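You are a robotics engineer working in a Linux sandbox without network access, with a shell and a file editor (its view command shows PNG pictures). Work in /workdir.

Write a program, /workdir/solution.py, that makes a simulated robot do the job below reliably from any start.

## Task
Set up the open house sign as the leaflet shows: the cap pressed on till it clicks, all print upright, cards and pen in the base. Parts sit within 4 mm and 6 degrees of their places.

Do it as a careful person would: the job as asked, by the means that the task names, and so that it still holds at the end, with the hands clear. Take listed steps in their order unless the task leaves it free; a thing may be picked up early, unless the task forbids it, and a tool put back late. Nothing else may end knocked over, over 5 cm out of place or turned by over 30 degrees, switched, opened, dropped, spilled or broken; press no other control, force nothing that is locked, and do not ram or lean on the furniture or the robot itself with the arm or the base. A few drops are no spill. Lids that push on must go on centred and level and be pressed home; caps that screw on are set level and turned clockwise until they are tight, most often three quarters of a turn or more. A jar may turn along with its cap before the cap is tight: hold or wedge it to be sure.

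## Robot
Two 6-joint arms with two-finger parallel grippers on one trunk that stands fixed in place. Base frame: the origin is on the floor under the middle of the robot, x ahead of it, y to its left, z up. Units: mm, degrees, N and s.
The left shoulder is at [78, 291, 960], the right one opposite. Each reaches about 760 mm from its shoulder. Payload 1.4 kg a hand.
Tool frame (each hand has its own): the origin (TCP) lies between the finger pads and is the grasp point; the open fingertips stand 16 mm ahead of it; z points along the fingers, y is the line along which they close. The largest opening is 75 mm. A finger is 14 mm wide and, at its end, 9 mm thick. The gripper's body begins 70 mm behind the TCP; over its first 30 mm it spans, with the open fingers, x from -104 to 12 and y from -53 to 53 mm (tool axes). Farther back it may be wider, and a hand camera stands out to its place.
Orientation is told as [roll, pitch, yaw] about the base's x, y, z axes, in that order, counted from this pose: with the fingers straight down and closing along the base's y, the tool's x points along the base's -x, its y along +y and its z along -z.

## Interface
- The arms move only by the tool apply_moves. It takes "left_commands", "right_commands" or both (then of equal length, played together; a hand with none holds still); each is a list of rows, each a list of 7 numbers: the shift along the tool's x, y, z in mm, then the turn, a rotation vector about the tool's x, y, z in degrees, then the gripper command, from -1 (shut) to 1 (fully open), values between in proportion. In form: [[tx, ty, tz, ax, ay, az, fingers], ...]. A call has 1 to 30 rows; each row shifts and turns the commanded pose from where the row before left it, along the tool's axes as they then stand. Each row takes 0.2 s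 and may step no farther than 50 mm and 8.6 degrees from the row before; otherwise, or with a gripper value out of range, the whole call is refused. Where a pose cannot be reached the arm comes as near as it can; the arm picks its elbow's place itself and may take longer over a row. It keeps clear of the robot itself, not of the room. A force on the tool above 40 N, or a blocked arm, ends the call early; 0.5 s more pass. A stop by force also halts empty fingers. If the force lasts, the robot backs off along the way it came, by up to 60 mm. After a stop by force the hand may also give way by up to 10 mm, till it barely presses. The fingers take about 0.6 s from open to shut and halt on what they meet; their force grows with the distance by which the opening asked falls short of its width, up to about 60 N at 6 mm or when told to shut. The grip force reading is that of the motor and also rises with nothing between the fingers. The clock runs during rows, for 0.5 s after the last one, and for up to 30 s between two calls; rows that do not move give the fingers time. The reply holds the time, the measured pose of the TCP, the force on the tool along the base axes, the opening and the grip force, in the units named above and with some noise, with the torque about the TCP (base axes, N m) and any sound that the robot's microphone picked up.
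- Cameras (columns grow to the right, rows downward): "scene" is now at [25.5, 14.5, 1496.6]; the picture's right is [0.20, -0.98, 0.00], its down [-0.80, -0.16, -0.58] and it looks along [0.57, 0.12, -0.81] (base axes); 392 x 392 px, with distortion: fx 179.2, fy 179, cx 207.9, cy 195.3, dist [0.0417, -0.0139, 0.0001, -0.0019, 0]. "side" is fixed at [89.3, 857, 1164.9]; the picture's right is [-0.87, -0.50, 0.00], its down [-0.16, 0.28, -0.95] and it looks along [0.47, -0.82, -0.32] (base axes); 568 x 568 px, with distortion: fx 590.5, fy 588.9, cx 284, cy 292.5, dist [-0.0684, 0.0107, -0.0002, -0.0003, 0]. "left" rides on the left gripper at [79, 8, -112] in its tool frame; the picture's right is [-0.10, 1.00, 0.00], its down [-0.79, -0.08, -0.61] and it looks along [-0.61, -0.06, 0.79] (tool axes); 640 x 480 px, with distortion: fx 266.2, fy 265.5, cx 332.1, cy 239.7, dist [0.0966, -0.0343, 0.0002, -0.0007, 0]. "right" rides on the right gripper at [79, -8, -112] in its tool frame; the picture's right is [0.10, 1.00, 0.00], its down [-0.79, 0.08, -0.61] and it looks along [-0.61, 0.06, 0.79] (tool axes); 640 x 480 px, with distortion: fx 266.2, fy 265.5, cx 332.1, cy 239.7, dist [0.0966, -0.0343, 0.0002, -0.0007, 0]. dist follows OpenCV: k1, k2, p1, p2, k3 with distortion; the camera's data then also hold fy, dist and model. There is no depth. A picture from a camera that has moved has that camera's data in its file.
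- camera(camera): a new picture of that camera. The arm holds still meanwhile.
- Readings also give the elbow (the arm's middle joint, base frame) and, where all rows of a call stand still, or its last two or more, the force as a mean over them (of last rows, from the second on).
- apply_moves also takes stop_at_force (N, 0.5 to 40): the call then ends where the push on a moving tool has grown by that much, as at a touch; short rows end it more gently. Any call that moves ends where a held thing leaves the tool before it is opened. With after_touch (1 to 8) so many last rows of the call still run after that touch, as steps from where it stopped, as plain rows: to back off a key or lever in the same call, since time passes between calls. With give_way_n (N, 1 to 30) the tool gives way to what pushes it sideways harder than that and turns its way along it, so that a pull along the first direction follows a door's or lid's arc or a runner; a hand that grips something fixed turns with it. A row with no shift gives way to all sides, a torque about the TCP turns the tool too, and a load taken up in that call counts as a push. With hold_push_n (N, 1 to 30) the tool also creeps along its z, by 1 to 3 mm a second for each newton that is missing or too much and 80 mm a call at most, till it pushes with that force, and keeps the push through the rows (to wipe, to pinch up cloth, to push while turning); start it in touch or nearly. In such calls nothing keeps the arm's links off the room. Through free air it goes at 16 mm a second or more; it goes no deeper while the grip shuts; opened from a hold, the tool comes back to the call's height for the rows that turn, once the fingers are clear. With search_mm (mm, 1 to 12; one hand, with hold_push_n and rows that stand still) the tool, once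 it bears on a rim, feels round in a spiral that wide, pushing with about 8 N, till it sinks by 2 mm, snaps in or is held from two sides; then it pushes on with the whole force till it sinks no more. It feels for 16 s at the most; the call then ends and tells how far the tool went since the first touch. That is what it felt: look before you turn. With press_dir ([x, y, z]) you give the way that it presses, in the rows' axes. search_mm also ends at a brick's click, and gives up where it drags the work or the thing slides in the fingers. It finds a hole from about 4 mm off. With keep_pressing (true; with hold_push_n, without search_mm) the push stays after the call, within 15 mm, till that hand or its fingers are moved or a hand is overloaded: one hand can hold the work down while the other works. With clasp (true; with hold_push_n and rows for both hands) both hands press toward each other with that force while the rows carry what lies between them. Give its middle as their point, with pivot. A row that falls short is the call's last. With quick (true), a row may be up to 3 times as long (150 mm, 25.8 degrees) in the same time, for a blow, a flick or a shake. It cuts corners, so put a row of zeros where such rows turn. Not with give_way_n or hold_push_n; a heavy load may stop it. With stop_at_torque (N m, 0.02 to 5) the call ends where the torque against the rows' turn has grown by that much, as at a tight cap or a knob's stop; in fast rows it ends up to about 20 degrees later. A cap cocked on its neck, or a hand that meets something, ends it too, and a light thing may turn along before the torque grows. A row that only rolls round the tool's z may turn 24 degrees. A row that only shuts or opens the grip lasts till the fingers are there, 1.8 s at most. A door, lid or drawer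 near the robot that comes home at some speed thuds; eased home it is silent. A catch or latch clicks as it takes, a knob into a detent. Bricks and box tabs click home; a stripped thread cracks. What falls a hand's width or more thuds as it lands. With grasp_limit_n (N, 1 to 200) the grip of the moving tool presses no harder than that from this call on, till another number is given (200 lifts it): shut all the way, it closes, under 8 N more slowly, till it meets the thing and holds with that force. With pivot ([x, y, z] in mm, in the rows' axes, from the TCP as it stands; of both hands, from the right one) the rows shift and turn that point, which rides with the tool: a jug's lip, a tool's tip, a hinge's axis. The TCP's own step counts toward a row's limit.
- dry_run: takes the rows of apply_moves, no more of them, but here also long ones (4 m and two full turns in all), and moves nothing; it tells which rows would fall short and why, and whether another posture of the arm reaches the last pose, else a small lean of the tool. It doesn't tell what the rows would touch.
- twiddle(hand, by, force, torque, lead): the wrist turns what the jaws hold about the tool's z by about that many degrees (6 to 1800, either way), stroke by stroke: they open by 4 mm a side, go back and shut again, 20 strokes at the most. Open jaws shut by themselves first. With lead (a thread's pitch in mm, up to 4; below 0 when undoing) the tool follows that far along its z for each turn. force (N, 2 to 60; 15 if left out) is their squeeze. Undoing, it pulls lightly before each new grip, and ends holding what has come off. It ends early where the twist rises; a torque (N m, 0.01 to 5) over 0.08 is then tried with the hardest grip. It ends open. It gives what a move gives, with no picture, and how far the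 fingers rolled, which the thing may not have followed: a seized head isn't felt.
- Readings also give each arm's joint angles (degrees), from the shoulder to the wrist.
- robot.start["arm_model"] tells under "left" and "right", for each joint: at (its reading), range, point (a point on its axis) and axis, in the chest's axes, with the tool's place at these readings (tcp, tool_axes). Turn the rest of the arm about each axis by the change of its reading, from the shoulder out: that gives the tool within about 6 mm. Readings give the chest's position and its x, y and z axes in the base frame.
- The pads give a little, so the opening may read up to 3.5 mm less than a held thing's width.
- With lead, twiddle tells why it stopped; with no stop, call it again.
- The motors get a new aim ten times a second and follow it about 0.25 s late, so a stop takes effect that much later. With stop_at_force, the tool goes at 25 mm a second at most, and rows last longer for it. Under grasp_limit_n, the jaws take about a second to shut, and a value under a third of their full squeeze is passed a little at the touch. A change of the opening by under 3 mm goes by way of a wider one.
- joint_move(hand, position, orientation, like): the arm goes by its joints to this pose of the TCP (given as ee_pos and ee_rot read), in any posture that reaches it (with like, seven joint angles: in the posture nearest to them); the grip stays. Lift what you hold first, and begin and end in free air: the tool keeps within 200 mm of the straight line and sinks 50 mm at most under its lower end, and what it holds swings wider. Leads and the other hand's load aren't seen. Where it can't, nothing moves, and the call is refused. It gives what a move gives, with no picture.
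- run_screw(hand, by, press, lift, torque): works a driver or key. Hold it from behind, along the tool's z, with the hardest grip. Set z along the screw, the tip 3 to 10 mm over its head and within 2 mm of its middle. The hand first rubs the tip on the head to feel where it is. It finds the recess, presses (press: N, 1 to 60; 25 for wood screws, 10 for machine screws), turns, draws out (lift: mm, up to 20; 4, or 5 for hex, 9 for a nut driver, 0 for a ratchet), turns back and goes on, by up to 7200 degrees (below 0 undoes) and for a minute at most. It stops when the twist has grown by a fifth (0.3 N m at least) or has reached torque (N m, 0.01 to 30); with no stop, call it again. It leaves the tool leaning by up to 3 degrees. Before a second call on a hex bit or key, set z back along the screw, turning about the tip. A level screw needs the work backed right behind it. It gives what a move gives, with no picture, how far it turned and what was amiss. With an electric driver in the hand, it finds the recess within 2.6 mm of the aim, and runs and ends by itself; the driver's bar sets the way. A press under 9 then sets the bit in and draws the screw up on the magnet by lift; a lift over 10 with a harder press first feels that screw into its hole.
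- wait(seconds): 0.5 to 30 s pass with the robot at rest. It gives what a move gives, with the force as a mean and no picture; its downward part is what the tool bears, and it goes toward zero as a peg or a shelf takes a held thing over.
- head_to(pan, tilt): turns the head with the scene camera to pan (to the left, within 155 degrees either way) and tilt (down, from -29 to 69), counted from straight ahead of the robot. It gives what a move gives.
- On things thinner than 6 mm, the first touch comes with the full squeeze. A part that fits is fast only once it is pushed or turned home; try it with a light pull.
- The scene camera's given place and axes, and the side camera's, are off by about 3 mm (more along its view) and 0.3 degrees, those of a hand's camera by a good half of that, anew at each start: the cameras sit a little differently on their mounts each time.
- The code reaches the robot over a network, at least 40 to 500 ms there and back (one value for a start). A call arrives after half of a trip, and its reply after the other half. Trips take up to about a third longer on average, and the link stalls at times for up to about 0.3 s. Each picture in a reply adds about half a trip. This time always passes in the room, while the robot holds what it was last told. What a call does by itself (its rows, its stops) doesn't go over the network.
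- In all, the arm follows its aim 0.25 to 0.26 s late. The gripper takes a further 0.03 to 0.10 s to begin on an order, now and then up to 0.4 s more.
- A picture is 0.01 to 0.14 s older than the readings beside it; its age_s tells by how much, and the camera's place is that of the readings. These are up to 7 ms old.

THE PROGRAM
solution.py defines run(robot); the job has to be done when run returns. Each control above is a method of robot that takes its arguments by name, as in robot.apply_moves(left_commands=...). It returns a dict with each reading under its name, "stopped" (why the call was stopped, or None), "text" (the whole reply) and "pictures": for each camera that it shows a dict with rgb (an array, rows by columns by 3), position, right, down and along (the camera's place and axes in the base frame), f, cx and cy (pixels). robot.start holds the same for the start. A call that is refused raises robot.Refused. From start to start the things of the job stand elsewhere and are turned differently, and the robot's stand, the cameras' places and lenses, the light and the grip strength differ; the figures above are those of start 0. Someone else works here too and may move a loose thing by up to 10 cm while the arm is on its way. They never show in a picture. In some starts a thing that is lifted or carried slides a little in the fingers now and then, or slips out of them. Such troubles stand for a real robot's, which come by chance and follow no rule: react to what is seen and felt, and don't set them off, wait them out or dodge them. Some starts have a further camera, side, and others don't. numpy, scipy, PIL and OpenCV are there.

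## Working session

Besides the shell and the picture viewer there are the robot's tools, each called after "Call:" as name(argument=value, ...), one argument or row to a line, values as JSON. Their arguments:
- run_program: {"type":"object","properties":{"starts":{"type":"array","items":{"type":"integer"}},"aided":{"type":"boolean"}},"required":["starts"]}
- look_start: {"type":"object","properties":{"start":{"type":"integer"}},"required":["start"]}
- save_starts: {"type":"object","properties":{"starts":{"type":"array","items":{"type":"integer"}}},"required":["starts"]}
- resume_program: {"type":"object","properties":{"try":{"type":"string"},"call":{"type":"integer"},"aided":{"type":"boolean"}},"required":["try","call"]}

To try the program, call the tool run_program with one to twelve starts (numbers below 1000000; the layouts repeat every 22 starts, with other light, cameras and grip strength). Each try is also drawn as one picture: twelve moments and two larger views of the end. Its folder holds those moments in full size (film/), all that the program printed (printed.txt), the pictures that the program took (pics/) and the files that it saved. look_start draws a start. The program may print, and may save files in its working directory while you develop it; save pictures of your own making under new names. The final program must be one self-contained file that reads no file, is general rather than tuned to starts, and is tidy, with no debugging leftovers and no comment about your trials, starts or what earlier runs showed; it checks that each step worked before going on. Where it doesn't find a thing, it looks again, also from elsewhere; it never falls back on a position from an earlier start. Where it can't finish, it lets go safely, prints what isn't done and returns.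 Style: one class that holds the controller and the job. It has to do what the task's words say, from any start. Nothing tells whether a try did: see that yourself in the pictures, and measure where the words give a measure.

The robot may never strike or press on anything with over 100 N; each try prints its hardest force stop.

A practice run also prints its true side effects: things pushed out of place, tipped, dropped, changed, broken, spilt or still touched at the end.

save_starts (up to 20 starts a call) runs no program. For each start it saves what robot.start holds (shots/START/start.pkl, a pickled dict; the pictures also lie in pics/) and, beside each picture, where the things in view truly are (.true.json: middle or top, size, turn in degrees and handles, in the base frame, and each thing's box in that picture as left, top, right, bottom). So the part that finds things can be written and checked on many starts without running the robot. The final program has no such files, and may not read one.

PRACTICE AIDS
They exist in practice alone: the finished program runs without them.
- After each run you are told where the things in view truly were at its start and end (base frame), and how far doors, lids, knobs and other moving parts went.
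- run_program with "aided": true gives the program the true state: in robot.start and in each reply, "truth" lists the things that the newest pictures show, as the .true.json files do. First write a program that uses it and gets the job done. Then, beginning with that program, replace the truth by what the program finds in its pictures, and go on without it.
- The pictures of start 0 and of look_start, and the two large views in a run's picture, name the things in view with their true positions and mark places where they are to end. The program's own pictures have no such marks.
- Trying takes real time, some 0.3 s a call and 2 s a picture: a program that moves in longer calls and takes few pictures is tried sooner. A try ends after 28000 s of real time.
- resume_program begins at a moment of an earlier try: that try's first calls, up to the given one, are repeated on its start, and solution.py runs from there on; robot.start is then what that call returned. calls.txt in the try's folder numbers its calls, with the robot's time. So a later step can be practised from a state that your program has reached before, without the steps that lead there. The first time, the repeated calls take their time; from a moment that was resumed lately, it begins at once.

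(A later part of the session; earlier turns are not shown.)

```bash
cd /workdir; mkdir -p tools view; cat > tools/lay.py <<'E'
import json,glob,pickle,sys
import numpy as np
def truth(n):
    T={}
    for f in glob.glob(f'shots/{n}/pics/*.true.json'):
        for t in json.load(open(f))['things']: T[t['name']]=t
    return T
if __name__=='__main__':
  names=['sign base','sign post','sign arm','sign panel','open house strip','business card pack','pen','post cap','pen rest','slotted holder']
  for n in range(40):
    T=truth(n)
    s=pickle.load(open(f'shots/{n}/start.pkl','rb'))
    print(n,list(s['pictures']),s['head pan, tilt'],s['left_ee_pos'],s['right_ee_pos'],s['chest position'], [k for k in T if k not in names])
    for k in names:
        if k in T: t=T[k];print('    ',k.ljust(20),t['centre'],t['size'],t['yaw'],t['tilt'],t['foot_top_z'])
E
python3 tools/lay.py | head -250
```

```text
0 ['scene', 'right', 'left', 'side'] [11.4, 54.2] [298.5, 157.4, 1014.5] [271.7, -445.3, 969.1] [0.0, -0.0, 960.0] []
     sign base            [569.0, 104.0, 759.0] [250.0, 110.0, 38.0] -88.0 0 [740.0, 778.0]
     sign post            [543.0, 281.0, 753.0] [26.0, 26.0, 255.0] -87.0 90 [740.0, 766.0]
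     sign arm             [535.0, 366.0, 763.0] [245.0, 44.0, 46.0] 10.0 0 [740.0, 786.0]
     sign panel           [583.0, -196.0, 815.0] [160.0, 5.0, 138.0] -70.0 0 [746.0, 884.0]
     open house strip     [531.0, -216.0, 767.0] [150.0, 4.0, 42.0] -70.0 0 [746.0, 788.0]
     business card pack   [340.0, -43.0, 748.0] [89.0, 16.0, 51.0] -75.0 90 [740.0, 756.0]
     pen                  [382.0, -146.0, 756.0] [12.0, 12.0, 134.0] -81.0 90 [748.0, 763.0]
     post cap             [438.0, 131.0, 758.0] [36.0, 36.0, 36.0] 102.0 0 [740.0, 776.0]
     pen rest             [382.0, -146.0, 747.0] [48.0, 90.0, 15.0] -81.0 0 [740.0, 755.0]
     slotted holder       [557.0, -206.0, 749.0] [180.0, 90.0, 18.0] -70.0 0 [740.0, 758.0]
1 ['scene', 'right', 'left', 'side'] [23.8, 64.2] [197.8, 516.4, 970.7] [300.1, -388.9, 967.0] [-0.1, -0.1, 960.0] ['silk gladiolus', 'stem rest']
     sign base            [447.0, 206.0, 759.0] [250.0, 110.0, 38.0] 17.0 0 [740.0, 778.0]
     sign post            [444.0, 340.0, 753.0] [26.0, 26.0, 255.0] -91.0 90 [740.0, 766.0]
     sign arm             [446.0, 463.0, 763.0] [245.0, 44.0, 46.0] 11.0 0 [740.0, 786.0]
     sign panel           [571.0, -38.0, 815.0] [160.0, 5.0, 138.0] -90.0 0 [746.0, 884.0]
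     open house strip     [515.0, -39.0, 767.0] [150.0, 4.0, 42.0] -90.0 0 [746.0, 788.0]
     business card pack   [348.0, 40.0, 748.0] [89.0, 16.0, 51.0] -99.0 90 [740.0, 756.0]
     pen                  [382.0, -113.0, 756.0] [12.0, 12.0, 134.0] -107.0 90 [748.0, 763.0]
     post cap             [593.0, 547.0, 758.0] [36.0, 36.0, 36.0] -11.0 0 [740.0, 776.0]
     pen rest             [382.0, -113.0, 747.0] [48.0, 90.0, 15.0] -107.0 0 [740.0, 755.0]
2 ['scene', 'right', 'left', 'side'] [24.2, 61.6] [297.7, 304.7, 1021.6] [272.1, -29.7, 971.7] [0.2, -0.0, 960.1] []
     sign base            [394.0, 176.0, 759.0] [250.0, 110.0, 38.0] -6.0 0 [740.0, 778.0]
     sign post            [404.0, 407.0, 753.0] [26.0, 26.0, 255.0] -104.0 90 [740.0, 766.0]
     sign arm             [483.0, 518.0, 763.0] [245.0, 44.0, 46.0] -4.0 0 [740.0, 786.0]
     sign panel           [547.0, -5.0, 815.0] [160.0, 5.0, 138.0] -92.0 0 [746.0, 884.0]
     open house strip     [491.0, -3.0, 767.0] [150.0, 4.0, 42.0] -92.0 0 [746.0, 788.0]
     business card pack   [368.0, -4.0, 748.0] [89.0, 16.0, 51.0] -114.0 90 [740.0, 756.0]
     pen                  [352.0, -124.0, 756.0] [12.0, 12.0, 134.0] -84.0 90 [748.0, 763.0]
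     post cap             [382.0, 300.0, 758.0] [36.0, 36.0, 36.0] -94.0 0 [740.0, 776.0]
     pen rest             [352.0, -124.0, 747.0] [48.0, 90.0, 15.0] -84.0 0 [740.0, 755.0]
     slotted holder       [519.0, -4.0, 749.0] [180.0, 90.0, 18.0] -92.0 0 [740.0, 758.0]
3 ['scene', 'right', 'left', 'side'] [12.6, 60.5] [301.0, 141.5, 1018.8] [267.8, -58.6, 972.3] [-0.1, -0.0, 959.9] []
     sign base            [517.0, 172.0, 759.0] [250.0, 110.0, 38.0] 175.0 0 [740.0, 778.0]
     sign post            [424.0, 292.0, 753.0] [26.0, 26.0, 255.0] -87.0 90 [740.0, 766.0]
     sign arm             [474.0, 363.0, 763.0] [245.0, 44.0, 46.0] 3.0 0 [740.0, 786.0]
     sign panel           [569.0, -186.0, 815.0] [160.0, 5.0, 138.0] -79.0 0 [746.0, 884.0]
     open house strip     [514.0, -197.0, 767.0] [150.0, 4.0, 42.0] -79.0 0 [746.0, 788.0]
     business card pack   [315.0, -50.0, 748.0] [89.0, 16.0, 51.0] -76.0 90 [740.0, 756.0]
     pen                  [394.0, -200.0, 756.0] [12.0, 12.0, 134.0] -73.0 90 [748.0, 763.0]
     post cap             [293.0, 454.0, 758.0] [36.0, 36.0, 36.0] -123.0 0 [740.0, 776.0]
     pen rest             [394.0, -200.0, 747.0] [48.0, 90.0, 15.0] -73.0 0 [740.0, 755.0]
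     slotted holder       [542.0, -192.0, 749.0] [180.0, 90.0, 18.0] -79.0 0 [740.0, 758.0]
4 ['scene', 'right', 'left', 'side'] [19.0, 50.5] [302.4, 340.5, 1006.3] [310.8, -359.5, 970.4] [-0.0, 0.1, 960.0] []
     sign base            [427.0, 219.0, 759.0] [250.0, 110.0, 38.0] -177.0 0 [740.0, 778.0]
     sign post            [506.0, 447.0, 753.0] [26.0, 26.0, 255.0] -97.0 90 [740.0, 766.0]
     sign arm             [394.0, 590.0, 763.0] [245.0, 44.0, 46.0] 10.0 0 [740.0, 786.0]
     sign panel           [605.0, 49.0, 815.0] [160.0, 5.0, 138.0] -87.0 0 [746.0, 884.0]
     open house strip     [549.0, 46.0, 767.0] [150.0, 4.0, 42.0] -87.0 0 [746.0, 788.0]
     business card pack   [375.0, 65.0, 748.0] [89.0, 16.0, 51.0] -77.0 90 [740.0, 756.0]
     pen                  [344.0, -70.0, 756.0] [12.0, 12.0, 134.0] -86.0 90 [748.0, 763.0]
     post cap             [469.0, 368.0, 758.0] [36.0, 36.0, 36.0] -137.0 0 [740.0, 776.0]
     pen rest             [344.0, -70.0, 747.0] [48.0, 90.0, 15.0] -86.0 0 [740.0, 755.0]
5 ['scene', 'right', 'left', 'side'] [11.2, 51.9] [340.5, 245.9, 970.6] [280.0, -433.9, 995.3] [0.1, 0.1, 960.0] []
     sign base            [571.0, 182.0, 759.0] [250.0, 110.0, 38.0] -149.0 0 [740.0, 778.0]
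     sign post            [546.0, 327.0, 753.0] [26.0, 26.0, 255.0] -92.0 90 [740.0, 766.0]
     sign arm             [373.0, 256.0, 763.0] [245.0, 44.0, 46.0] -92.0 0 [740.0, 786.0]
     sign panel           [638.0, -96.0, 815.0] [160.0, 5.0, 138.0] -73.0 0 [746.0, 884.0]
     open house strip     [585.0, -113.0, 767.0] [150.0, 4.0, 42.0] -73.0 0 [746.0, 788.0]
     business card pack   [481.0, -3.0, 748.0] [89.0, 16.0, 51.0] -63.0 90 [740.0, 756.0]
     pen                  [389.0, -187.0, 756.0] [12.0, 12.0, 134.0] -117.0 90 [748.0, 763.0]
     post cap             [420.0, 458.0, 758.0] [36.0, 36.0, 36.0] -74.0 0 [740.0, 776.0]
     pen rest             [389.0, -187.0, 747.0] [48.0, 90.0, 15.0] -117.0 0 [740.0, 755.0]
6 ['scene', 'right', 'left', 'side'] [-1.5, 56.6] [308.7, 135.2, 1013.1] [306.6, -132.2, 971.8] [0.0, 0.0, 960.1] []
     sign base            [555.0, 35.0, 759.0] [250.0, 110.0, 38.0] 57.0 0 [740.0, 778.0]
     sign post            [527.0, 226.0, 753.0] [26.0, 26.0, 255.0] -96.0 90 [740.0, 766.0]
     sign arm             [559.0, 299.0, 763.0] [245.0, 44.0, 46.0] 3.0 0 [740.0, 786.0]
     sign panel           [624.0, -213.0, 815.0] [160.0, 5.0, 138.0] -96.0 0 [746.0, 884.0]
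     open house strip     [569.0, -207.0, 767.0] [150.0, 4.0, 42.0] -96.0 0 [746.0, 788.0]
     business card pack   [375.0, -55.0, 748.0] [89.0, 16.0, 51.0] -96.0 90 [740.0, 756.0]
     pen                  [457.0, -296.0, 756.0] [12.0, 12.0, 134.0] -109.0 90 [748.0, 763.0]
     post cap             [373.0, 320.0, 758.0] [36.0, 36.0, 36.0] 16.0 0 [740.0, 776.0]
     pen rest             [457.0, -296.0, 747.0] [48.0, 90.0, 15.0] -109.0 0 [740.0, 755.0]
     slotted holder       [597.0, -210.0, 749.0] [180.0, 90.0, 18.0] -96.0 0 [740.0, 758.0]
7 ['scene', 'right', 'left', 'side'] [22.8, 60.0] [314.2, 243.6, 971.0] [299.2, -393.5, 1005.1] [-0.0, 0.1, 960.0] []
     sign base            [414.0, 217.0, 759.0] [250.0, 110.0, 38.0] 54.0 0 [740.0, 778.0]
     sign post            [445.0, 390.0, 753.0] [26.0, 26.0, 255.0] -94.0 90 [740.0, 766.0]
     sign arm             [449.0, 472.0, 763.0] [245.0, 44.0, 46.0] -6.0 0 [740.0, 786.0]
     sign panel           [649.0, 13.0, 815.0] [160.0, 5.0, 138.0] -82.0 0 [746.0, 884.0]
     open house strip     [594.0, 5.0, 767.0] [150.0, 4.0, 42.0] -82.0 0 [746.0, 788.0]
     business card pack   [504.0, -53.0, 748.0] [89.0, 16.0, 51.0] -96.0 90 [740.0, 756.0]
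     pen                  [445.0, -180.0, 756.0] [12.0, 12.0, 134.0] -100.0 90 [748.0, 763.0]
     post cap             [390.0, 573.0, 758.0] [36.0, 36.0, 36.0] -93.0 0 [740.0, 776.0]
     pen rest             [445.0, -180.0, 747.0] [48.0, 90.0, 15.0] -100.0 0 [740.0, 755.0]
     slotted holder       [621.0, 9.0, 749.0] [180.0, 90.0, 18.0] -82.0 0 [740.0, 758.0]
8 ['scene', 'right', 'left', 'side'] [23.0, 55.2] [299.7, 262.3, 970.6] [296.3, -399.2, 968.0] [-0.0, 0.0, 960.0] []
     sign base            [463.0, 206.0, 759.0] [250.0, 110.0, 38.0] -152.0 0 [740.0, 778.0]
     sign post            [433.0, 368.0, 753.0] [26.0, 26.0, 255.0] -84.0 90 [740.0, 766.0]
     sign arm             [542.0, 443.0, 763.0] [245.0, 44.0, 46.0] 2.0 0 [740.0, 786.0]
     sign panel           [576.0, -27.0, 815.0] [160.0, 5.0, 138.0] -68.0 0 [746.0, 884.0]
     open house strip     [524.0, -48.0, 767.0] [150.0, 4.0, 42.0] -68.0 0 [746.0, 788.0]
     business card pack   [376.0, 24.0, 748.0] [89.0, 16.0, 51.0] -92.0 90 [740.0, 756.0]
     pen                  [345.0, -147.0, 756.0] [12.0, 12.0, 134.0] -122.0 90 [748.0, 763.0]
     post cap             [345.0, 514.0, 758.0] [36.0, 36.0, 36.0] 39.0 0 [740.0, 776.0]
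     pen rest             [345.0, -147.0, 747.0] [48.0, 90.0, 15.0] -122.0 0 [740.0, 755.0]
     slotted holder       [550.0, -38.0, 749.0] [180.0, 90.0, 18.0] -68.0 0 [740.0, 758.0]
9 ['scene', 'right', 'left', 'side'] [5.2, 54.3] [304.0, 136.9, 1019.5] [344.1, -194.7, 972.3] [-0.0, 0.0, 960.2] []
     sign base            [506.0, 53.0, 759.0] [250.0, 110.0, 38.0] 111.0 0 [740.0, 778.0]
     sign post            [598.0, 226.0, 753.0] [26.0, 26.0, 255.0] -91.0 90 [740.0, 766.0]
     sign arm             [545.0, 308.0, 763.0] [245.0, 44.0, 46.0] 11.0 0 [740.0, 786.0]
     sign panel           [662.0, -213.0, 815.0] [160.0, 5.0, 138.0] -90.0 0 [746.0, 884.0]
     open house strip     [606.0, -212.0, 767.0] [150.0, 4.0, 42.0] -90.0 0 [746.0, 788.0]
     business card pack   [466.0, -186.0, 748.0] [89.0, 16.0, 51.0] -108.0 90 [740.0, 756.0]
     pen                  [502.0, -300.0, 756.0] [12.0, 12.0, 134.0] -77.0 90 [748.0, 763.0]
     post cap             [444.0, 430.0, 758.0] [36.0, 36.0, 36.0] 164.0 0 [740.0, 776.0]
     pen rest             [502.0, -300.0, 747.0] [48.0, 90.0, 15.0] -77.0 0 [740.0, 755.0]
     slotted holder       [634.0, -212.0, 749.0] [180.0, 90.0, 18.0] -90.0 0 [740.0, 758.0]
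10 ['scene', 'right', 'left', 'side'] [10.5, 54.9] [306.8, 125.9, 998.1] [266.5, -452.9, 969.4] [-0.0, -0.0, 960.1] []
     sign base            [513.0, 95.0, 759.0] [250.0, 110.0, 38.0] -93.0 0 [740.0, 778.0]
     sign post            [514.0, 323.0, 753.0] [26.0, 26.0, 255.0] -77.0 90 [740.0, 766.0]
     sign arm             [313.0, 281.0, 763.0] [245.0, 44.0, 46.0] -87.0 0 [740.0, 786.0]
     sign panel           [581.0, -220.0, 815.0] [160.0, 5.0, 138.0] -105.0 0 [746.0, 884.0]
     open house strip     [526.0, -206.0, 767.0] [150.0, 4.0, 42.0] -105.0 0 [746.0, 788.0]
     business card pack   [337.0, -18.0, 748.0] [89.0, 16.0, 51.0] -65.0 90 [740.0, 756.0]
     pen                  [351.0, -165.0, 756.0] [12.0, 12.0, 134.0] -121.0 90 [748.0, 763.0]
     post cap             [421.0, 484.0, 758.0] [36.0, 36.0, 36.0] 105.0 0 [740.0, 776.0]
     pen rest             [351.0, -165.0, 747.0] [48.0, 90.0, 15.0] -121.0 0 [740.0, 755.0]
     slotted holder       [553.0, -213.0, 749.0] [180.0, 90.0, 18.0] -105.0 0 [740.0, 758.0]
11 ['scene', 'right', 'left', 'side'] [17.7, 54.2] [313.1, 241.8, 971.1] [299.0, -394.7, 998.6] [-0.0, 0.2, 960.0] []
     sign base            [432.0, 212.0, 759.0] [250.0, 110.0, 38.0] -147.0 0 [740.0, 778.0]
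     sign post            [423.0, 362.0, 753.0] [26.0, 26.0, 255.0] -90.0 90 [740.0, 766.0]
     sign arm             [504.0, 454.0, 763.0] [245.0, 44.0, 46.0] 0.0 0 [740.0, 786.0]
     sign panel           [607.0, -23.0, 815.0] [160.0, 5.0, 138.0] -88.0 0 [746.0, 884.0]
     open house strip     [551.0, -26.0, 767.0] [150.0, 4.0, 42.0] -88.0 0 [746.0, 788.0]
     business card pack   [414.0, -20.0, 748.0] [89.0, 16.0, 51.0] -126.0 90 [740.0, 756.0]
     pen                  [391.0, -164.0, 756.0] [12.0, 12.0, 134.0] -69.0 90 [748.0, 763.0]
     post cap             [479.0, 601.0, 758.0] [36.0, 36.0, 36.0] -81.0 0 [740.0, 776.0]
     pen rest             [391.0, -164.0, 747.0] [48.0, 90.0, 15.0] -69.0 0 [740.0, 755.0]
     slotted holder       [579.0, -25.0, 749.0] [180.0, 90.0, 18.0] -88.0 0 [740.0, 758.0]
12 ['scene', 'right', 'left', 'side'] [7.2, 66.9] [266.4, 455.4, 1019.6] [257.3, -466.7, 1022.2] [0.1, -0.0, 959.9] ['silk gladiolus', 'stem rest']
     sign base            [537.0, 47.0, 759.0] [250.0, 110.0, 38.0] -89.0 0 [740.0, 778.0]
     sign post            [516.0, 229.0, 753.0] [26.0, 26.0, 255.0] -87.0 90 [740.0, 766.0]
     sign arm             [579.0, 341.0, 763.0] [245.0, 44.0, 46.0] -8.0 0 [740.0, 786.0]
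     sign panel           [648.0, -232.0, 815.0] [160.0, 5.0, 138.0] -111.0 0 [746.0, 884.0]
     open house strip     [596.0, -212.0, 767.0] [150.0, 4.0, 42.0] -111.0 0 [746.0, 788.0]
     business card pack   [404.0, -168.0, 748.0] [89.0, 16.0, 51.0] -113.0 90 [740.0, 756.0]
     pen                  [458.0, -288.0, 756.0] [12.0, 12.0, 134.0] -110.0 90 [748.0, 763.0]
     post cap             [366.0, 373.0, 758.0] [36.0, 36.0, 36.0] -111.0 0 [740.0, 776.0]
     pen rest             [458.0, -288.0, 747.0] [48.0, 90.0, 15.0] -110.0 0 [740.0, 755.0]
13 ['scene', 'right', 'left', 'side'] [21.6, 57.3] [322.0, 229.8, 971.0] [297.5, -394.3, 969.4] [-0.1, -0.2, 960.1] []
     sign base            [490.0, 204.0, 759.0] [250.0, 110.0, 38.0] 33.0 0 [740.0, 778.0]
     sign post            [516.0, 386.0, 753.0] [26.0, 26.0, 255.0] -83.0 90 [740.0, 766.0]
     sign arm             [465.0, 496.0, 763.0] [245.0, 44.0, 46.0] -2.0 0 [740.0, 786.0]
     sign panel           [652.0, -18.0, 815.0] [160.0, 5.0, 138.0] -75.0 0 [746.0, 884.0]
     open house strip     [598.0, -33.0, 767.0] [150.0, 4.0, 42.0] -75.0 0 [746.0, 788.0]
     business card pack   [483.0, 13.0, 748.0] [89.0, 16.0, 51.0] -91.0 90 [740.0, 756.0]
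     pen                  [437.0, -117.0, 756.0] [12.0, 12.0, 134.0] -75.0 90 [748.0, 763.0]
     post cap             [418.0, 611.0, 758.0] [36.0, 36.0, 36.0] 63.0 0 [740.0, 776.0]
     pen rest             [437.0, -117.0, 747.0] [48.0, 90.0, 15.0] -75.0 0 [740.0, 755.0]
14 ['scene', 'right', 'left', 'side'] [19.7, 60.7] [332.5, 219.4, 994.9] [280.6, -430.1, 967.6] [0.1, 0.0, 959.9] []
     sign base            [531.0, 176.0, 759.0] [250.0, 110.0, 38.0] -23.0 0 [740.0, 778.0]
     sign post            [541.0, 348.0, 753.0] [26.0, 26.0, 255.0] -86.0 90 [740.0, 766.0]
     sign arm             [319.0, 189.0, 763.0] [245.0, 44.0, 46.0] 105.0 0 [740.0, 786.0]
     sign panel           [580.0, -55.0, 815.0] [160.0, 5.0, 138.0] -116.0 0 [746.0, 884.0]
     open house strip     [530.0, -30.0, 767.0] [150.0, 4.0, 42.0] -116.0 0 [746.0, 788.0]
     business card pack   [307.0, -31.0, 748.0] [89.0, 16.0, 51.0] -88.0 90 [740.0, 756.0]
     pen                  [385.0, -156.0, 756.0] [12.0, 12.0, 134.0] -61.0 90 [748.0, 763.0]
     post cap             [390.0, 473.0, 758.0] [36.0, 36.0, 36.0] -105.0 0 [740.0, 776.0]
     pen rest             [385.0, -156.0, 747.0] [48.0, 90.0, 15.0] -61.0 0 [740.0, 755.0]
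     slotted holder       [555.0, -42.0, 749.0] [180.0, 90.0, 18.0] -116.0 0 [740.0, 758.0]
15 ['scene', 'right', 'left', 'side'] [14.5, 61.1] [330.2, 327.9, 971.3] [302.9, -383.6, 969.3] [0.1, -0.0, 960.1] ['leaflet']
     sign base            [420.0, 218.0, 759.0] [250.0, 110.0, 38.0] -146.0 0 [740.0, 778.0]
     sign post            [360.0, 371.0, 753.0] [26.0, 26.0, 255.0] -86.0 90 [740.0, 766.0]
     sign arm             [613.0, 539.0, 763.0] [245.0, 44.0, 46.0] 39.0 0 [740.0, 786.0]
     sign panel           [550.0, -61.0, 815.0] [160.0, 5.0, 138.0] -89.0 0 [746.0, 884.0]
     open house strip     [494.0, -62.0, 767.0] [150.0, 4.0, 42.0] -89.0 0 [746.0, 788.0]
     business card pack   [288.0, -6.0, 748.0] [89.0, 16.0, 51.0] -66.0 90 [740.0, 756.0]
     pen                  [300.0, -113.0, 756.0] [12.0, 12.0, 134.0] -69.0 90 [748.0, 763.0]
     post cap             [428.0, 638.0, 758.0] [36.0, 36.0, 36.0] 57.0 0 [740.0, 776.0]
     pen rest             [300.0, -113.0, 747.0] [48.0, 90.0, 15.0] -69.0 0 [740.0, 755.0]
     slotted holder       [522.0, -61.0, 749.0] [180.0, 90.0, 18.0] -89.0 0 [740.0, 758.0]
16 ['scene', 'right', 'left', 'side'] [12.9, 63.7] [245.5, 481.6, 1007.8] [316.9, -108.9, 971.6] [0.0, -0.1, 960.0] ['silk gladiolus', 'stem rest', 'leaflet']
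     sign base            [450.0, 149.0, 759.0] [250.0, 110.0, 38.0] -12.0 0 [740.0, 778.0]
     sign post            [486.0, 262.0, 753.0] [26.0, 26.0, 255.0] -89.0 90 [740.0, 766.0]
     sign arm             [651.0, 356.0, 763.0] [245.0, 44.0, 46.0] -9.0 0 [740.0, 786.0]
     sign panel           [548.0, -128.0, 815.0] [160.0, 5.0, 138.0] -80.0 0 [746.0, 884.0]
     open house strip     [493.0, -137.0, 767.0] [150.0, 4.0, 42.0] -80.0 0 [746.0, 788.0]
     business card pack   [379.0, -131.0, 748.0] [89.0, 16.0, 51.0] -76.0 90 [740.0, 756.0]
     pen                  [353.0, -257.0, 756.0] [12.0, 12.0, 134.0] -113.0 90 [748.0, 763.0]
     post cap             [394.0, 408.0, 758.0] [36.0, 36.0, 36.0] 6.0 0 [740.0, 776.0]
     pen rest             [353.0, -257.0, 747.0] [48.0, 90.0, 15.0] -113.0 0 [740.0, 755.0]
     slotted holder       [521.0, -133.0, 749.0] [180.0, 90.0, 18.0] -80.0 0 [740.0, 758.0]
17 ['scene', 'right', 'left', 'side'] [4.6, 57.6] [317.6, 97.0, 973.1] [313.4, -108.0, 973.5] [0.0, 0.0, 960.1] []
     sign base            [568.0, 58.0, 759.0] [250.0, 110.0, 38.0] -83.0 0 [740.0, 778.0]
     sign post            [450.0, 234.0, 753.0] [26.0, 26.0, 255.0] -86.0 90 [740.0, 766.0]
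     sign arm             [490.0, 307.0, 763.0] [245.0, 44.0, 46.0] 0.0 0 [740.0, 786.0]
     sign panel           [606.0, -204.0, 815.0] [160.0, 5.0, 138.0] -89.0 0 [746.0, 884.0]
     open house strip     [550.0, -205.0, 767.0] [150.0, 4.0, 42.0] -89.0 0 [746.0, 788.0]
     business card pack   [377.0, -176.0, 748.0] [89.0, 16.0, 51.0] -78.0 90 [740.0, 756.0]
     pen                  [387.0, -312.0, 756.0] [12.0, 12.0, 134.0] -80.0 90 [748.0, 763.0]
     post cap             [432.0, 405.0, 758.0] [36.0, 36.0, 36.0] -106.0 0 [740.0, 776.0]
     pen rest             [387.0, -312.0, 747.0] [48.0, 90.0, 15.0] -80.0 0 [740.0, 755.0]
     slotted holder       [578.0, -205.0, 749.0] [180.0, 90.0, 18.0] -89.0 0 [740.0, 758.0]
18 ['scene', 'right', 'left', 'side'] [8.2, 51.2] [303.1, 150.2, 1002.2] [271.1, -455.1, 968.7] [0.1, 0.0, 959.9] []
     sign base            [556.0, 99.0, 759.0] [250.0, 110.0, 38.0] 141.0 0 [740.0, 778.0]
     sign post            [571.0, 276.0, 753.0] [26.0, 26.0, 255.0] -84.0 90 [740.0, 766.0]
     sign arm             [491.0, 367.0, 763.0] [245.0, 44.0, 46.0] 6.0 0 [740.0, 786.0]
     sign panel           [696.0, -213.0, 815.0] [160.0, 5.0, 138.0] -108.0 0 [746.0, 884.0]
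     open house strip     [643.0, -196.0, 767.0] [150.0, 4.0, 42.0] -108.0 0 [746.0, 788.0]
     business card pack   [483.0, -90.0, 748.0] [89.0, 16.0, 51.0] -65.0 90 [740.0, 756.0]
     pen                  [484.0, -266.0, 756.0] [12.0, 12.0, 134.0] -116.0 90 [748.0, 763.0]
     post cap             [475.0, 474.0, 758.0] [36.0, 36.0, 36.0] 134.0 0 [740.0, 776.0]
     pen rest             [484.0, -266.0, 747.0] [48.0, 90.0, 15.0] -116.0 0 [740.0, 755.0]
19 ['scene', 'right', 'left', 'side'] [10.7, 56.6] [346.3, 193.3, 971.4] [265.7, -62.3, 972.1] [0.0, 0.1, 960.1] []
     sign base            [514.0, 136.0, 759.0] [250.0, 110.0, 38.0] -11.0 0 [740.0, 778.0]
     sign post            [515.0, 309.0, 753.0] [26.0, 26.0, 255.0] -82.0 90 [740.0, 766.0]
     sign arm             [560.0, 433.0, 763.0] [245.0, 44.0, 46.0] 11.0 0 [740.0, 786.0]
     sign panel           [621.0, -65.0, 815.0] [160.0, 5.0, 138.0] -77.0 0 [746.0, 884.0]
     open house strip     [566.0, -77.0, 767.0] [150.0, 4.0, 42.0] -77.0 0 [746.0, 788.0]
     business card pack   [366.0, -96.0, 748.0] [89.0, 16.0, 51.0] -82.0 90 [740.0, 756.0]
     pen                  [480.0, -224.0, 756.0] [12.0, 12.0, 134.0] -93.0 90 [748.0, 763.0]
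     post cap             [460.0, 521.0, 758.0] [36.0, 36.0, 36.0] 157.0 0 [740.0, 776.0]
     pen rest             [480.0, -224.0, 747.0] [48.0, 90.0, 15.0] -93.0 0 [740.0, 755.0]
     slotted holder       [593.0, -71.0, 749.0] [180.0, 90.0, 18.0] -77.0 0 [740.0, 758.0]
20 ['scene', 'right', 'left', 'side'] [15.4, 60.9] [342.7, 197.5, 971.3] [288.9, -415.4, 969.7] [-0.1, 0.0, 959.9] ['leaflet']
     sign base            [460.0, 196.0, 759.0] [250.0, 110.0, 38.0] -174.0 0 [740.0, 778.0]
     sign post            [379.0, 357.0, 753.0] [26.0, 26.0, 255.0] -90.0 90 [740.0, 766.0]
     sign arm             [505.0, 438.0, 763.0] [245.0, 44.0, 46.0] -166.0 0 [740.0, 786.0]
     sign panel           [570.0, -121.0, 815.0] [160.0, 5.0, 138.0] -89.0 0 [746.0, 884.0]
     open house strip     [514.0, -122.0, 767.0] [150.0, 4.0, 42.0] -89.0 0 [746.0, 788.0]
     business card pack   [394.0, -66.0, 748.0] [89.0, 16.0, 51.0] -68.0 90 [740.0, 756.0]
     pen                  [302.0, -211.0, 756.0] [12.0, 12.0, 134.0] -100.0 90 [748.0, 763.0]
     post cap             [258.0, 150.0, 758.0] [36.0, 36.0, 36.0] 124.0 0 [740.0, 776.0]
     pen rest             [302.0, -211.0, 747.0] [48.0, 90.0, 15.0] -100.0 0 [740.0, 755.0]
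     slotted holder       [542.0, -122.0, 749.0] [180.0, 90.0, 18.0] -89.0 0 [740.0, 758.0]
21 ['scene', 'right', 'left', 'side'] [25.6, 62.1] [306.4, 254.4, 1004.8] [302.1, -384.2, 968.8] [0.3, 0.2, 960.1] []
     sign base            [467.0, 180.0, 759.0] [250.0, 110.0, 38.0] 11.0 0 [740.0, 778.0]
     sign post            [485.0, 392.0, 753.0] [26.0, 26.0, 255.0] -81.0 90 [740.0, 766.0]
     sign arm             [355.0, 545.0, 763.0] [245.0, 44.0, 46.0] -13.0 0 [740.0, 786.0]
     sign panel           [590.0, -35.0, 815.0] [160.0, 5.0, 138.0] -111.0 0 [746.0, 884.0]
     open house strip     [538.0, -15.0, 767.0] [150.0, 4.0, 42.0] -111.0 0 [746.0, 788.0]
     business card pack   [346.0, 6.0, 748.0] [89.0, 16.0, 51.0] -101.0 90 [740.0, 756.0]
     pen                  [349.0, -105.0, 756.0] [12.0, 12.0, 134.0] -76.0 90 [748.0, 763.0]
     post cap             [268.0, 294.0, 758.0] [36.0, 36.0, 36.0] 173.0 0 [740.0, 776.0]
     pen rest             [349.0, -105.0, 747.0] [48.0, 90.0, 15.0] -76.0 0 [740.0, 755.0]
22 ['scene', 'right', 'left', 'side'] [5.5, 58.7] [293.7, 159.3, 1018.7] [308.7, -123.3, 972.0] [0.1, -0.1, 960.0] []
     sign base            [569.0, 104.0, 759.0] [250.0, 110.0, 38.0] -88.0 0 [740.0, 778.0]
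     sign post            [543.0, 281.0, 753.0] [26.0, 26.0, 255.0] -87.0 90 [740.0, 766.0]
     sign arm             [535.0, 366.0, 763.0] [245.0, 44.0, 46.0] 10.0 0 [740.0, 786.0]
     sign panel           [583.0, -197.0, 815.0] [160.0, 5.0, 138.0] -70.0 0 [746.0, 884.0]
     open house strip     [531.0, -216.0, 767.0] [150.0, 4.0, 42.0] -70.0 0 [746.0, 788.0]
     business card pack   [340.0, -44.0, 748.0] [89.0, 16.0, 51.0] -75.0 90 [740.0, 756.0]
     pen                  [382.0, -146.0, 756.0] [12.0, 12.0, 134.0] -81.0 90 [748.0, 763.0]
     post cap             [438.0, 131.0, 758.0] [36.0, 36.0, 36.0] 102.0 0 [740.0, 776.0]
     pen rest             [382.0, -146.0, 747.0] [48.0, 90.0, 15.0] -81.0 0 [740.0, 755.0]
     slotted holder       [557.0, -206.0, 749.0] [180.0, 90.0, 18.0] -70.0 0 [740.0, 758.0]
23 ['scene', 'right', 'left', 'side'] [21.3, 64.8] [309.8, 246.4, 971.5] [299.9, -391.3, 966.9] [-0.0, 0.1, 960.1] []
     sign base            [447.0, 206.0, 759.0] [250.0, 110.0, 38.0] 17.0 0 [740.0, 778.0]
     sign post            [444.0, 340.0, 753.0] [26.0, 26.0, 255.0] -91.0 90 [740.0, 766.0]
     sign arm             [446.0, 463.0, 763.0] [245.0, 44.0, 46.0] 11.0 0 [740.0, 786.0]Traceback (most recent call last):
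  File "/workdir/tools/lay.py", line 15, in <module>
    if k in T: t=T[k];print('    ',k.ljust(20),t['centre'],t['size'],t['yaw'],t['tilt'],t['foot_top_z'])
                      ~~~~~^^^^^^^^^^^^^^^^^^^^^^^^^^^^^^^^^^^^^^^^^^^^^^^^^^^^^^^^^^^^^^^^^^^^^^^^^^^^^
BrokenPipeError: [Errno 32] Broken pipe
```

Call:
look_start(
  start=15,
)

```text
time_s: 0.0
left_ee_pos: [330.2, 327.9, 971.3]
left_ee_rot: [0.9, -0.8, -1.3]
left_force: [0.2, -0.9, 0.8]
left_torque: [0.03, -0.03, -0.01]
left_gripper_width: 75.0
left_grasp_force: 0.1
left_joint angles: [-4.5, 8.6, 0.0, 97.1, 73.4, 90.8, -5.7]
left_elbow: [120.2, 305.2, 1221.8]
right_ee_pos: [302.9, -383.6, 969.3]
right_ee_rot: [0.5, 1.7, -0.6]
right_force: [-1.2, -0.4, -0.4]
right_torque: [0.02, 0.02, -0.03]
right_gripper_width: 74.8
right_grasp_force: 0.0
right_joint angles: [-16.3, 7.5, 0.0, 99.3, 74.9, 90.0, -15.6]
right_elbow: [111.1, -316.2, 1222.2]
chest position: [0.1, -0.0, 960.1]
chest axes: [[1.0, -0.0004, 0.0], [0.0004, 1.0, 0.0], [0.0, 0.0, 1.0]]
head pan, tilt: [14.5, 61.1]
pictures: runs/003_start15/pics/000_scene.png, runs/003_start15/pics/000_right.png, runs/003_start15/pics/000_left.png, runs/003_start15/pics/000_side.png
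```

```bash
cd /workdir; python3 -c "
from PIL import Image
im=Image.open('shots/0/pics/000_side.png').crop((60,140,480,480)).resize((1260,1020),Image.LANCZOS); im.save('view/a.png')
import json,glob
for n in (15,16,20,1):
  for f in glob.glob(f'shots/{n}/pics/*.true.json'):
    for t in json.load(open(f))['things']:
      if t['name'] in ('leaflet','silk gladiolus','stem rest'): print(n,f,t)
"
```

```text
15 shots/15/pics/000_side.true.json {'name': 'leaflet', 'centre': [686.0, 180.0, 873.0], 'size': [420.0, 193.0, 265.0], 'yaw': -90.0, 'tilt': 0, 'foot_top_z': [740.0, 1005.0], 'box': [152, 185, 323, 341]}
15 shots/15/pics/000_scene.true.json {'name': 'leaflet', 'centre': [686.0, 180.0, 873.0], 'size': [420.0, 193.0, 265.0], 'yaw': -90.0, 'tilt': 0, 'foot_top_z': [740.0, 1005.0], 'box': [160, 74, 271, 166]}
15 shots/15/pics/000_right.true.json {'name': 'leaflet', 'centre': [686.0, 180.0, 873.0], 'size': [420.0, 193.0, 265.0], 'yaw': -90.0, 'tilt': 0, 'foot_top_z': [740.0, 1005.0], 'box': [519, 295, 670, 493]}
15 shots/15/pics/000_left.true.json {'name': 'leaflet', 'centre': [686.0, 180.0, 873.0], 'size': [420.0, 193.0, 265.0], 'yaw': -90.0, 'tilt': 0, 'foot_top_z': [740.0, 1005.0], 'box': [129, 263, 402, 494]}
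16 shots/16/pics/000_side.true.json {'name': 'silk gladiolus', 'centre': [474.0, 575.0, 776.0], 'size': [68.0, 64.0, 358.0], 'yaw': -90.0, 'tilt': 90, 'foot_top_z': [739.0, 813.0], 'box': [77, 402, 332, 460]}
16 shots/16/pics/000_side.true.json {'name': 'stem rest', 'centre': [466.0, 650.0, 759.0], 'size': [198.0, 270.0, 39.0], 'yaw': -90.0, 'tilt': 0, 'foot_top_z': [740.0, 779.0], 'box': [17, 405, 309, 565]}
16 shots/16/pics/000_side.true.json {'name': 'silk gladiolus', 'centre': [474.0, 650.0, 776.0], 'size': [68.0, 64.0, 358.0], 'yaw': -90.0, 'tilt': 90, 'foot_top_z': [739.0, 813.0], 'box': [39, 426, 309, 493]}
16 shots/16/pics/000_side.true.json {'name': 'silk gladiolus', 'centre': [474.0, 725.0, 776.0], 'size': [68.0, 64.0, 358.0], 'yaw': -90.0, 'tilt': 90, 'foot_top_z': [739.0, 813.0], 'box': [-5, 453, 281, 531]}
16 shots/16/pics/000_side.true.json {'name': 'leaflet', 'centre': [724.0, -21.0, 873.0], 'size': [420.0, 193.0, 265.0], 'yaw': -94.0, 'tilt': 0, 'foot_top_z': [740.0, 1005.0], 'box': [135, 171, 317, 345]}
16 shots/16/pics/000_scene.true.json {'name': 'silk gladiolus', 'centre': [474.0, 575.0, 776.0], 'size': [68.0, 64.0, 358.0], 'yaw': -90.0, 'tilt': 90, 'foot_top_z': [739.0, 813.0], 'box': [108, 135, 140, 188]}
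16 shots/16/pics/000_scene.true.json {'name': 'stem rest', 'centre': [466.0, 650.0, 759.0], 'size': [198.0, 270.0, 39.0], 'yaw': -90.0, 'tilt': 0, 'foot_top_z': [740.0, 779.0], 'box': [81, 137, 142, 186]}
16 shots/16/pics/000_scene.true.json {'name': 'silk gladiolus', 'centre': [474.0, 650.0, 776.0], 'size': [68.0, 64.0, 358.0], 'yaw': -90.0, 'tilt': 90, 'foot_top_z': [739.0, 813.0], 'box': [94, 133, 127, 185]}
16 shots/16/pics/000_scene.true.json {'name': 'silk gladiolus', 'centre': [474.0, 725.0, 776.0], 'size': [68.0, 64.0, 358.0], 'yaw': -90.0, 'tilt': 90, 'foot_top_z': [739.0, 813.0], 'box': [81, 131, 116, 181]}
16 shots/16/pics/000_scene.true.json {'name': 'leaflet', 'centre': [724.0, -21.0, 873.0], 'size': [420.0, 193.0, 265.0], 'yaw': -94.0, 'tilt': 0, 'foot_top_z': [740.0, 1005.0], 'box': [200, 92, 297, 163]}
16 shots/16/pics/000_right.true.json {'name': 'silk gladiolus', 'centre': [474.0, 575.0, 776.0], 'size': [68.0, 64.0, 358.0], 'yaw': -90.0, 'tilt': 90, 'foot_top_z': [739.0, 813.0], 'box': [663, 333, 670, 344]}
16 shots/16/pics/000_right.true.json {'name': 'stem rest', 'centre': [466.0, 650.0, 759.0], 'size': [198.0, 270.0, 39.0], 'yaw': -90.0, 'tilt': 0, 'foot_top_z': [740.0, 779.0], 'box': [661, 306, 670, 317]}
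16 shots/16/pics/000_right.true.json {'name': 'silk gladiolus', 'centre': [474.0, 650.0, 776.0], 'size': [68.0, 64.0, 358.0], 'yaw': -90.0, 'tilt': 90, 'foot_top_z': [739.0, 813.0]}
16 shots/16/pics/000_right.true.json {'name': 'silk gladiolus', 'centre': [474.0, 725.0, 776.0], 'size': [68.0, 64.0, 358.0], 'yaw': -90.0, 'tilt': 90, 'foot_top_z': [739.0, 813.0]}
16 shots/16/pics/000_right.true.json {'name': 'leaflet', 'centre': [724.0, -21.0, 873.0], 'size': [420.0, 193.0, 265.0], 'yaw': -94.0, 'tilt': 0, 'foot_top_z': [740.0, 1005.0], 'box': [201, 289, 484, 492]}
16 shots/16/pics/000_left.true.json {'name': 'silk gladiolus', 'centre': [474.0, 575.0, 776.0], 'size': [68.0, 64.0, 358.0], 'yaw': -90.0, 'tilt': 90, 'foot_top_z': [739.0, 813.0], 'box': [381, 145, 417, 318]}
16 shots/16/pics/000_left.true.json {'name': 'stem rest', 'centre': [466.0, 650.0, 759.0], 'size': [198.0, 270.0, 39.0], 'yaw': -90.0, 'tilt': 0, 'foot_top_z': [740.0, 779.0], 'box': [380, 152, 555, 303]}
16 shots/16/pics/000_left.true.json {'name': 'silk gladiolus', 'centre': [474.0, 650.0, 776.0], 'size': [68.0, 64.0, 358.0], 'yaw': -90.0, 'tilt': 90, 'foot_top_z': [739.0, 813.0], 'box': [448, 141, 480, 244]}
16 shots/16/pics/000_left.true.json {'name': 'silk gladiolus', 'centre': [474.0, 725.0, 776.0], 'size': [68.0, 64.0, 358.0], 'yaw': -90.0, 'tilt': 90, 'foot_top_z': [739.0, 813.0], 'box': [474, 136, 549, 275]}
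16 shots/16/pics/000_left.true.json {'name': 'leaflet', 'centre': [724.0, -21.0, 873.0], 'size': [420.0, 193.0, 265.0], 'yaw': -94.0, 'tilt': 0, 'foot_top_z': [740.0, 1005.0], 'box': [-8, 299, 199, 480]}
20 shots/20/pics/000_side.true.json {'name': 'leaflet', 'centre': [719.0, 83.0, 873.0], 'size': [420.0, 193.0, 265.0], 'yaw': -89.0, 'tilt': 0, 'foot_top_z': [740.0, 1005.0], 'box': [57, 120, 275, 367]}
20 shots/20/pics/000_scene.true.json {'name': 'leaflet', 'centre': [719.0, 83.0, 873.0], 'size': [420.0, 193.0, 265.0], 'yaw': -89.0, 'tilt': 0, 'foot_top_z': [740.0, 1005.0], 'box': [191, 101, 281, 171]}
20 shots/20/pics/000_right.true.json {'name': 'leaflet', 'centre': [719.0, 83.0, 873.0], 'size': [420.0, 193.0, 265.0], 'yaw': -89.0, 'tilt': 0, 'foot_top_z': [740.0, 1005.0], 'box': [483, 319, 670, 492]}
20 shots/20/pics/000_left.true.json {'name': 'leaflet', 'centre': [719.0, 83.0, 873.0], 'size': [420.0, 193.0, 265.0], 'yaw': -89.0, 'tilt': 0, 'foot_top_z': [740.0, 1005.0], 'box': [125, 276, 406, 494]}
1 shots/1/pics/000_side.true.json {'name': 'silk gladiolus', 'centre': [474.0, 675.0, 776.0], 'size': [68.0, 64.0, 358.0], 'yaw': -90.0, 'tilt': 90, 'foot_top_z': [739.0, 813.0], 'box': [135, 530, 488, 590]}
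1 shots/1/pics/000_side.true.json {'name': 'stem rest', 'centre': [466.0, 750.0, 759.0], 'size': [198.0, 270.0, 39.0], 'yaw': -90.0, 'tilt': 0, 'foot_top_z': [740.0, 779.0], 'box': [183, 532, 469, 591]}
1 shots/1/pics/000_side.true.json {'name': 'silk gladiolus', 'centre': [474.0, 750.0, 776.0], 'size': [68.0, 64.0, 358.0], 'yaw': -90.0, 'tilt': 90, 'foot_top_z': [739.0, 813.0]}
1 shots/1/pics/000_scene.true.json {'name': 'silk gladiolus', 'centre': [474.0, 675.0, 776.0], 'size': [68.0, 64.0, 358.0], 'yaw': -90.0, 'tilt': 90, 'foot_top_z': [739.0, 813.0], 'box': [106, 107, 144, 152]}
1 shots/1/pics/000_scene.true.json {'name': 'stem rest', 'centre': [466.0, 750.0, 759.0], 'size': [198.0, 270.0, 39.0], 'yaw': -90.0, 'tilt': 0, 'foot_top_z': [740.0, 779.0], 'box': [86, 104, 144, 159]}
1 shots/1/pics/000_scene.true.json {'name': 'silk gladiolus', 'centre': [474.0, 750.0, 776.0], 'size': [68.0, 64.0, 358.0], 'yaw': -90.0, 'tilt': 90, 'foot_top_z': [739.0, 813.0], 'box': [85, 101, 132, 154]}
1 shots/1/pics/000_right.true.json {'name': 'silk gladiolus', 'centre': [474.0, 675.0, 776.0], 'size': [68.0, 64.0, 358.0], 'yaw': -90.0, 'tilt': 90, 'foot_top_z': [739.0, 813.0]}
1 shots/1/pics/000_right.true.json {'name': 'stem rest', 'centre': [466.0, 750.0, 759.0], 'size': [198.0, 270.0, 39.0], 'yaw': -90.0, 'tilt': 0, 'foot_top_z': [740.0, 779.0]}
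1 shots/1/pics/000_right.true.json {'name': 'silk gladiolus', 'centre': [474.0, 750.0, 776.0], 'size': [68.0, 64.0, 358.0], 'yaw': -90.0, 'tilt': 90, 'foot_top_z': [739.0, 813.0]}
1 shots/1/pics/000_left.true.json {'name': 'silk gladiolus', 'centre': [474.0, 675.0, 776.0], 'size': [68.0, 64.0, 358.0], 'yaw': -90.0, 'tilt': 90, 'foot_top_z': [739.0, 813.0], 'box': [450, 176, 475, 243]}
1 shots/1/pics/000_left.true.json {'name': 'stem rest', 'centre': [466.0, 750.0, 759.0], 'size': [198.0, 270.0, 39.0], 'yaw': -90.0, 'tilt': 0, 'foot_top_z': [740.0, 779.0], 'box': [437, 175, 620, 266]}
1 shots/1/pics/000_left.true.json {'name': 'silk gladiolus', 'centre': [474.0, 750.0, 776.0], 'size': [68.0, 64.0, 358.0], 'yaw': -90.0, 'tilt': 90, 'foot_top_z': [739.0, 813.0], 'box': [474, 170, 545, 282]}
```

View /workdir/view/a.png

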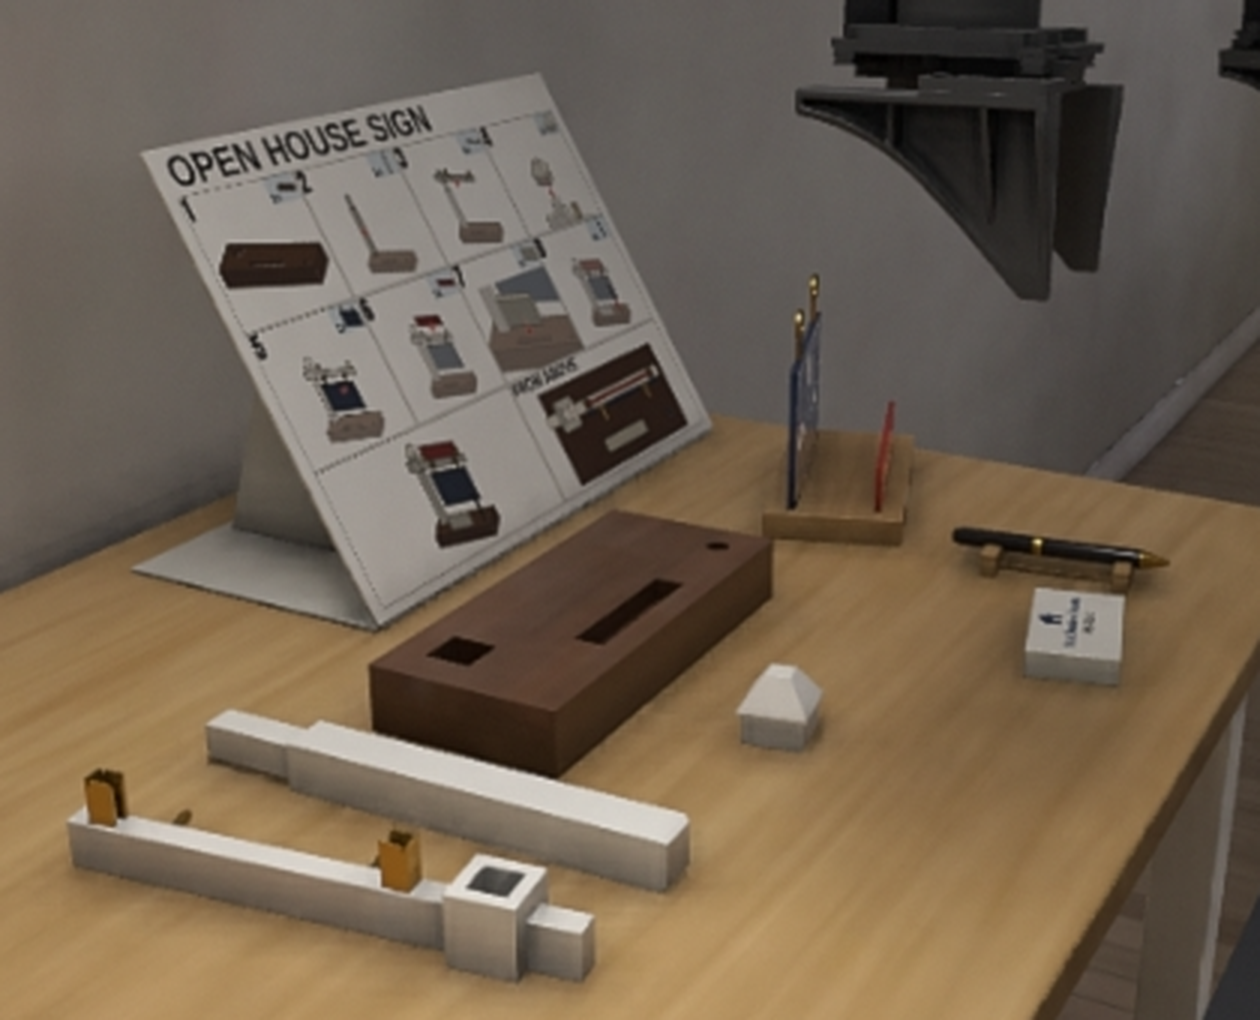

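```bash
cd /workdir; python3 -c "
from PIL import Image
W=Image.new('RGB',(392*4,392*3))
for i in range(12):
    im=Image.open(f'shots/{i}/pics/000_scene.png'); print(im.size, Image.open(f'shots/{i}/pics/000_side.png').size,Image.open(f'shots/{i}/pics/000_left.png').size)
    W.paste(im.resize((392,392)),((i%4)*392,(i//4)*392))
W.save('view/a.png')
W=Image.new('RGB',(392*4,392*3))
for i in range(12):
    im=Image.open(f'shots/{i+10}/pics/000_side.png')
    W.paste(im.resize((392,392)),((i%4)*392,(i//4)*392))
W.save('view/b.png')
"; ls shots/*/pics/000_side.png | wc -l
```

```text
(392, 392) (568, 568) (640, 480)
(392, 392) (568, 568) (640, 480)
(392, 392) (568, 568) (640, 480)
(392, 392) (568, 568) (640, 480)
(392, 392) (568, 568) (640, 480)
(392, 392) (568, 568) (640, 480)
(392, 392) (568, 568) (640, 480)
(392, 392) (568, 568) (640, 480)
(392, 392) (568, 568) (640, 480)
(392, 392) (568, 568) (640, 480)
(392, 392) (568, 568) (640, 480)
(392, 392) (568, 568) (640, 480)
40
```

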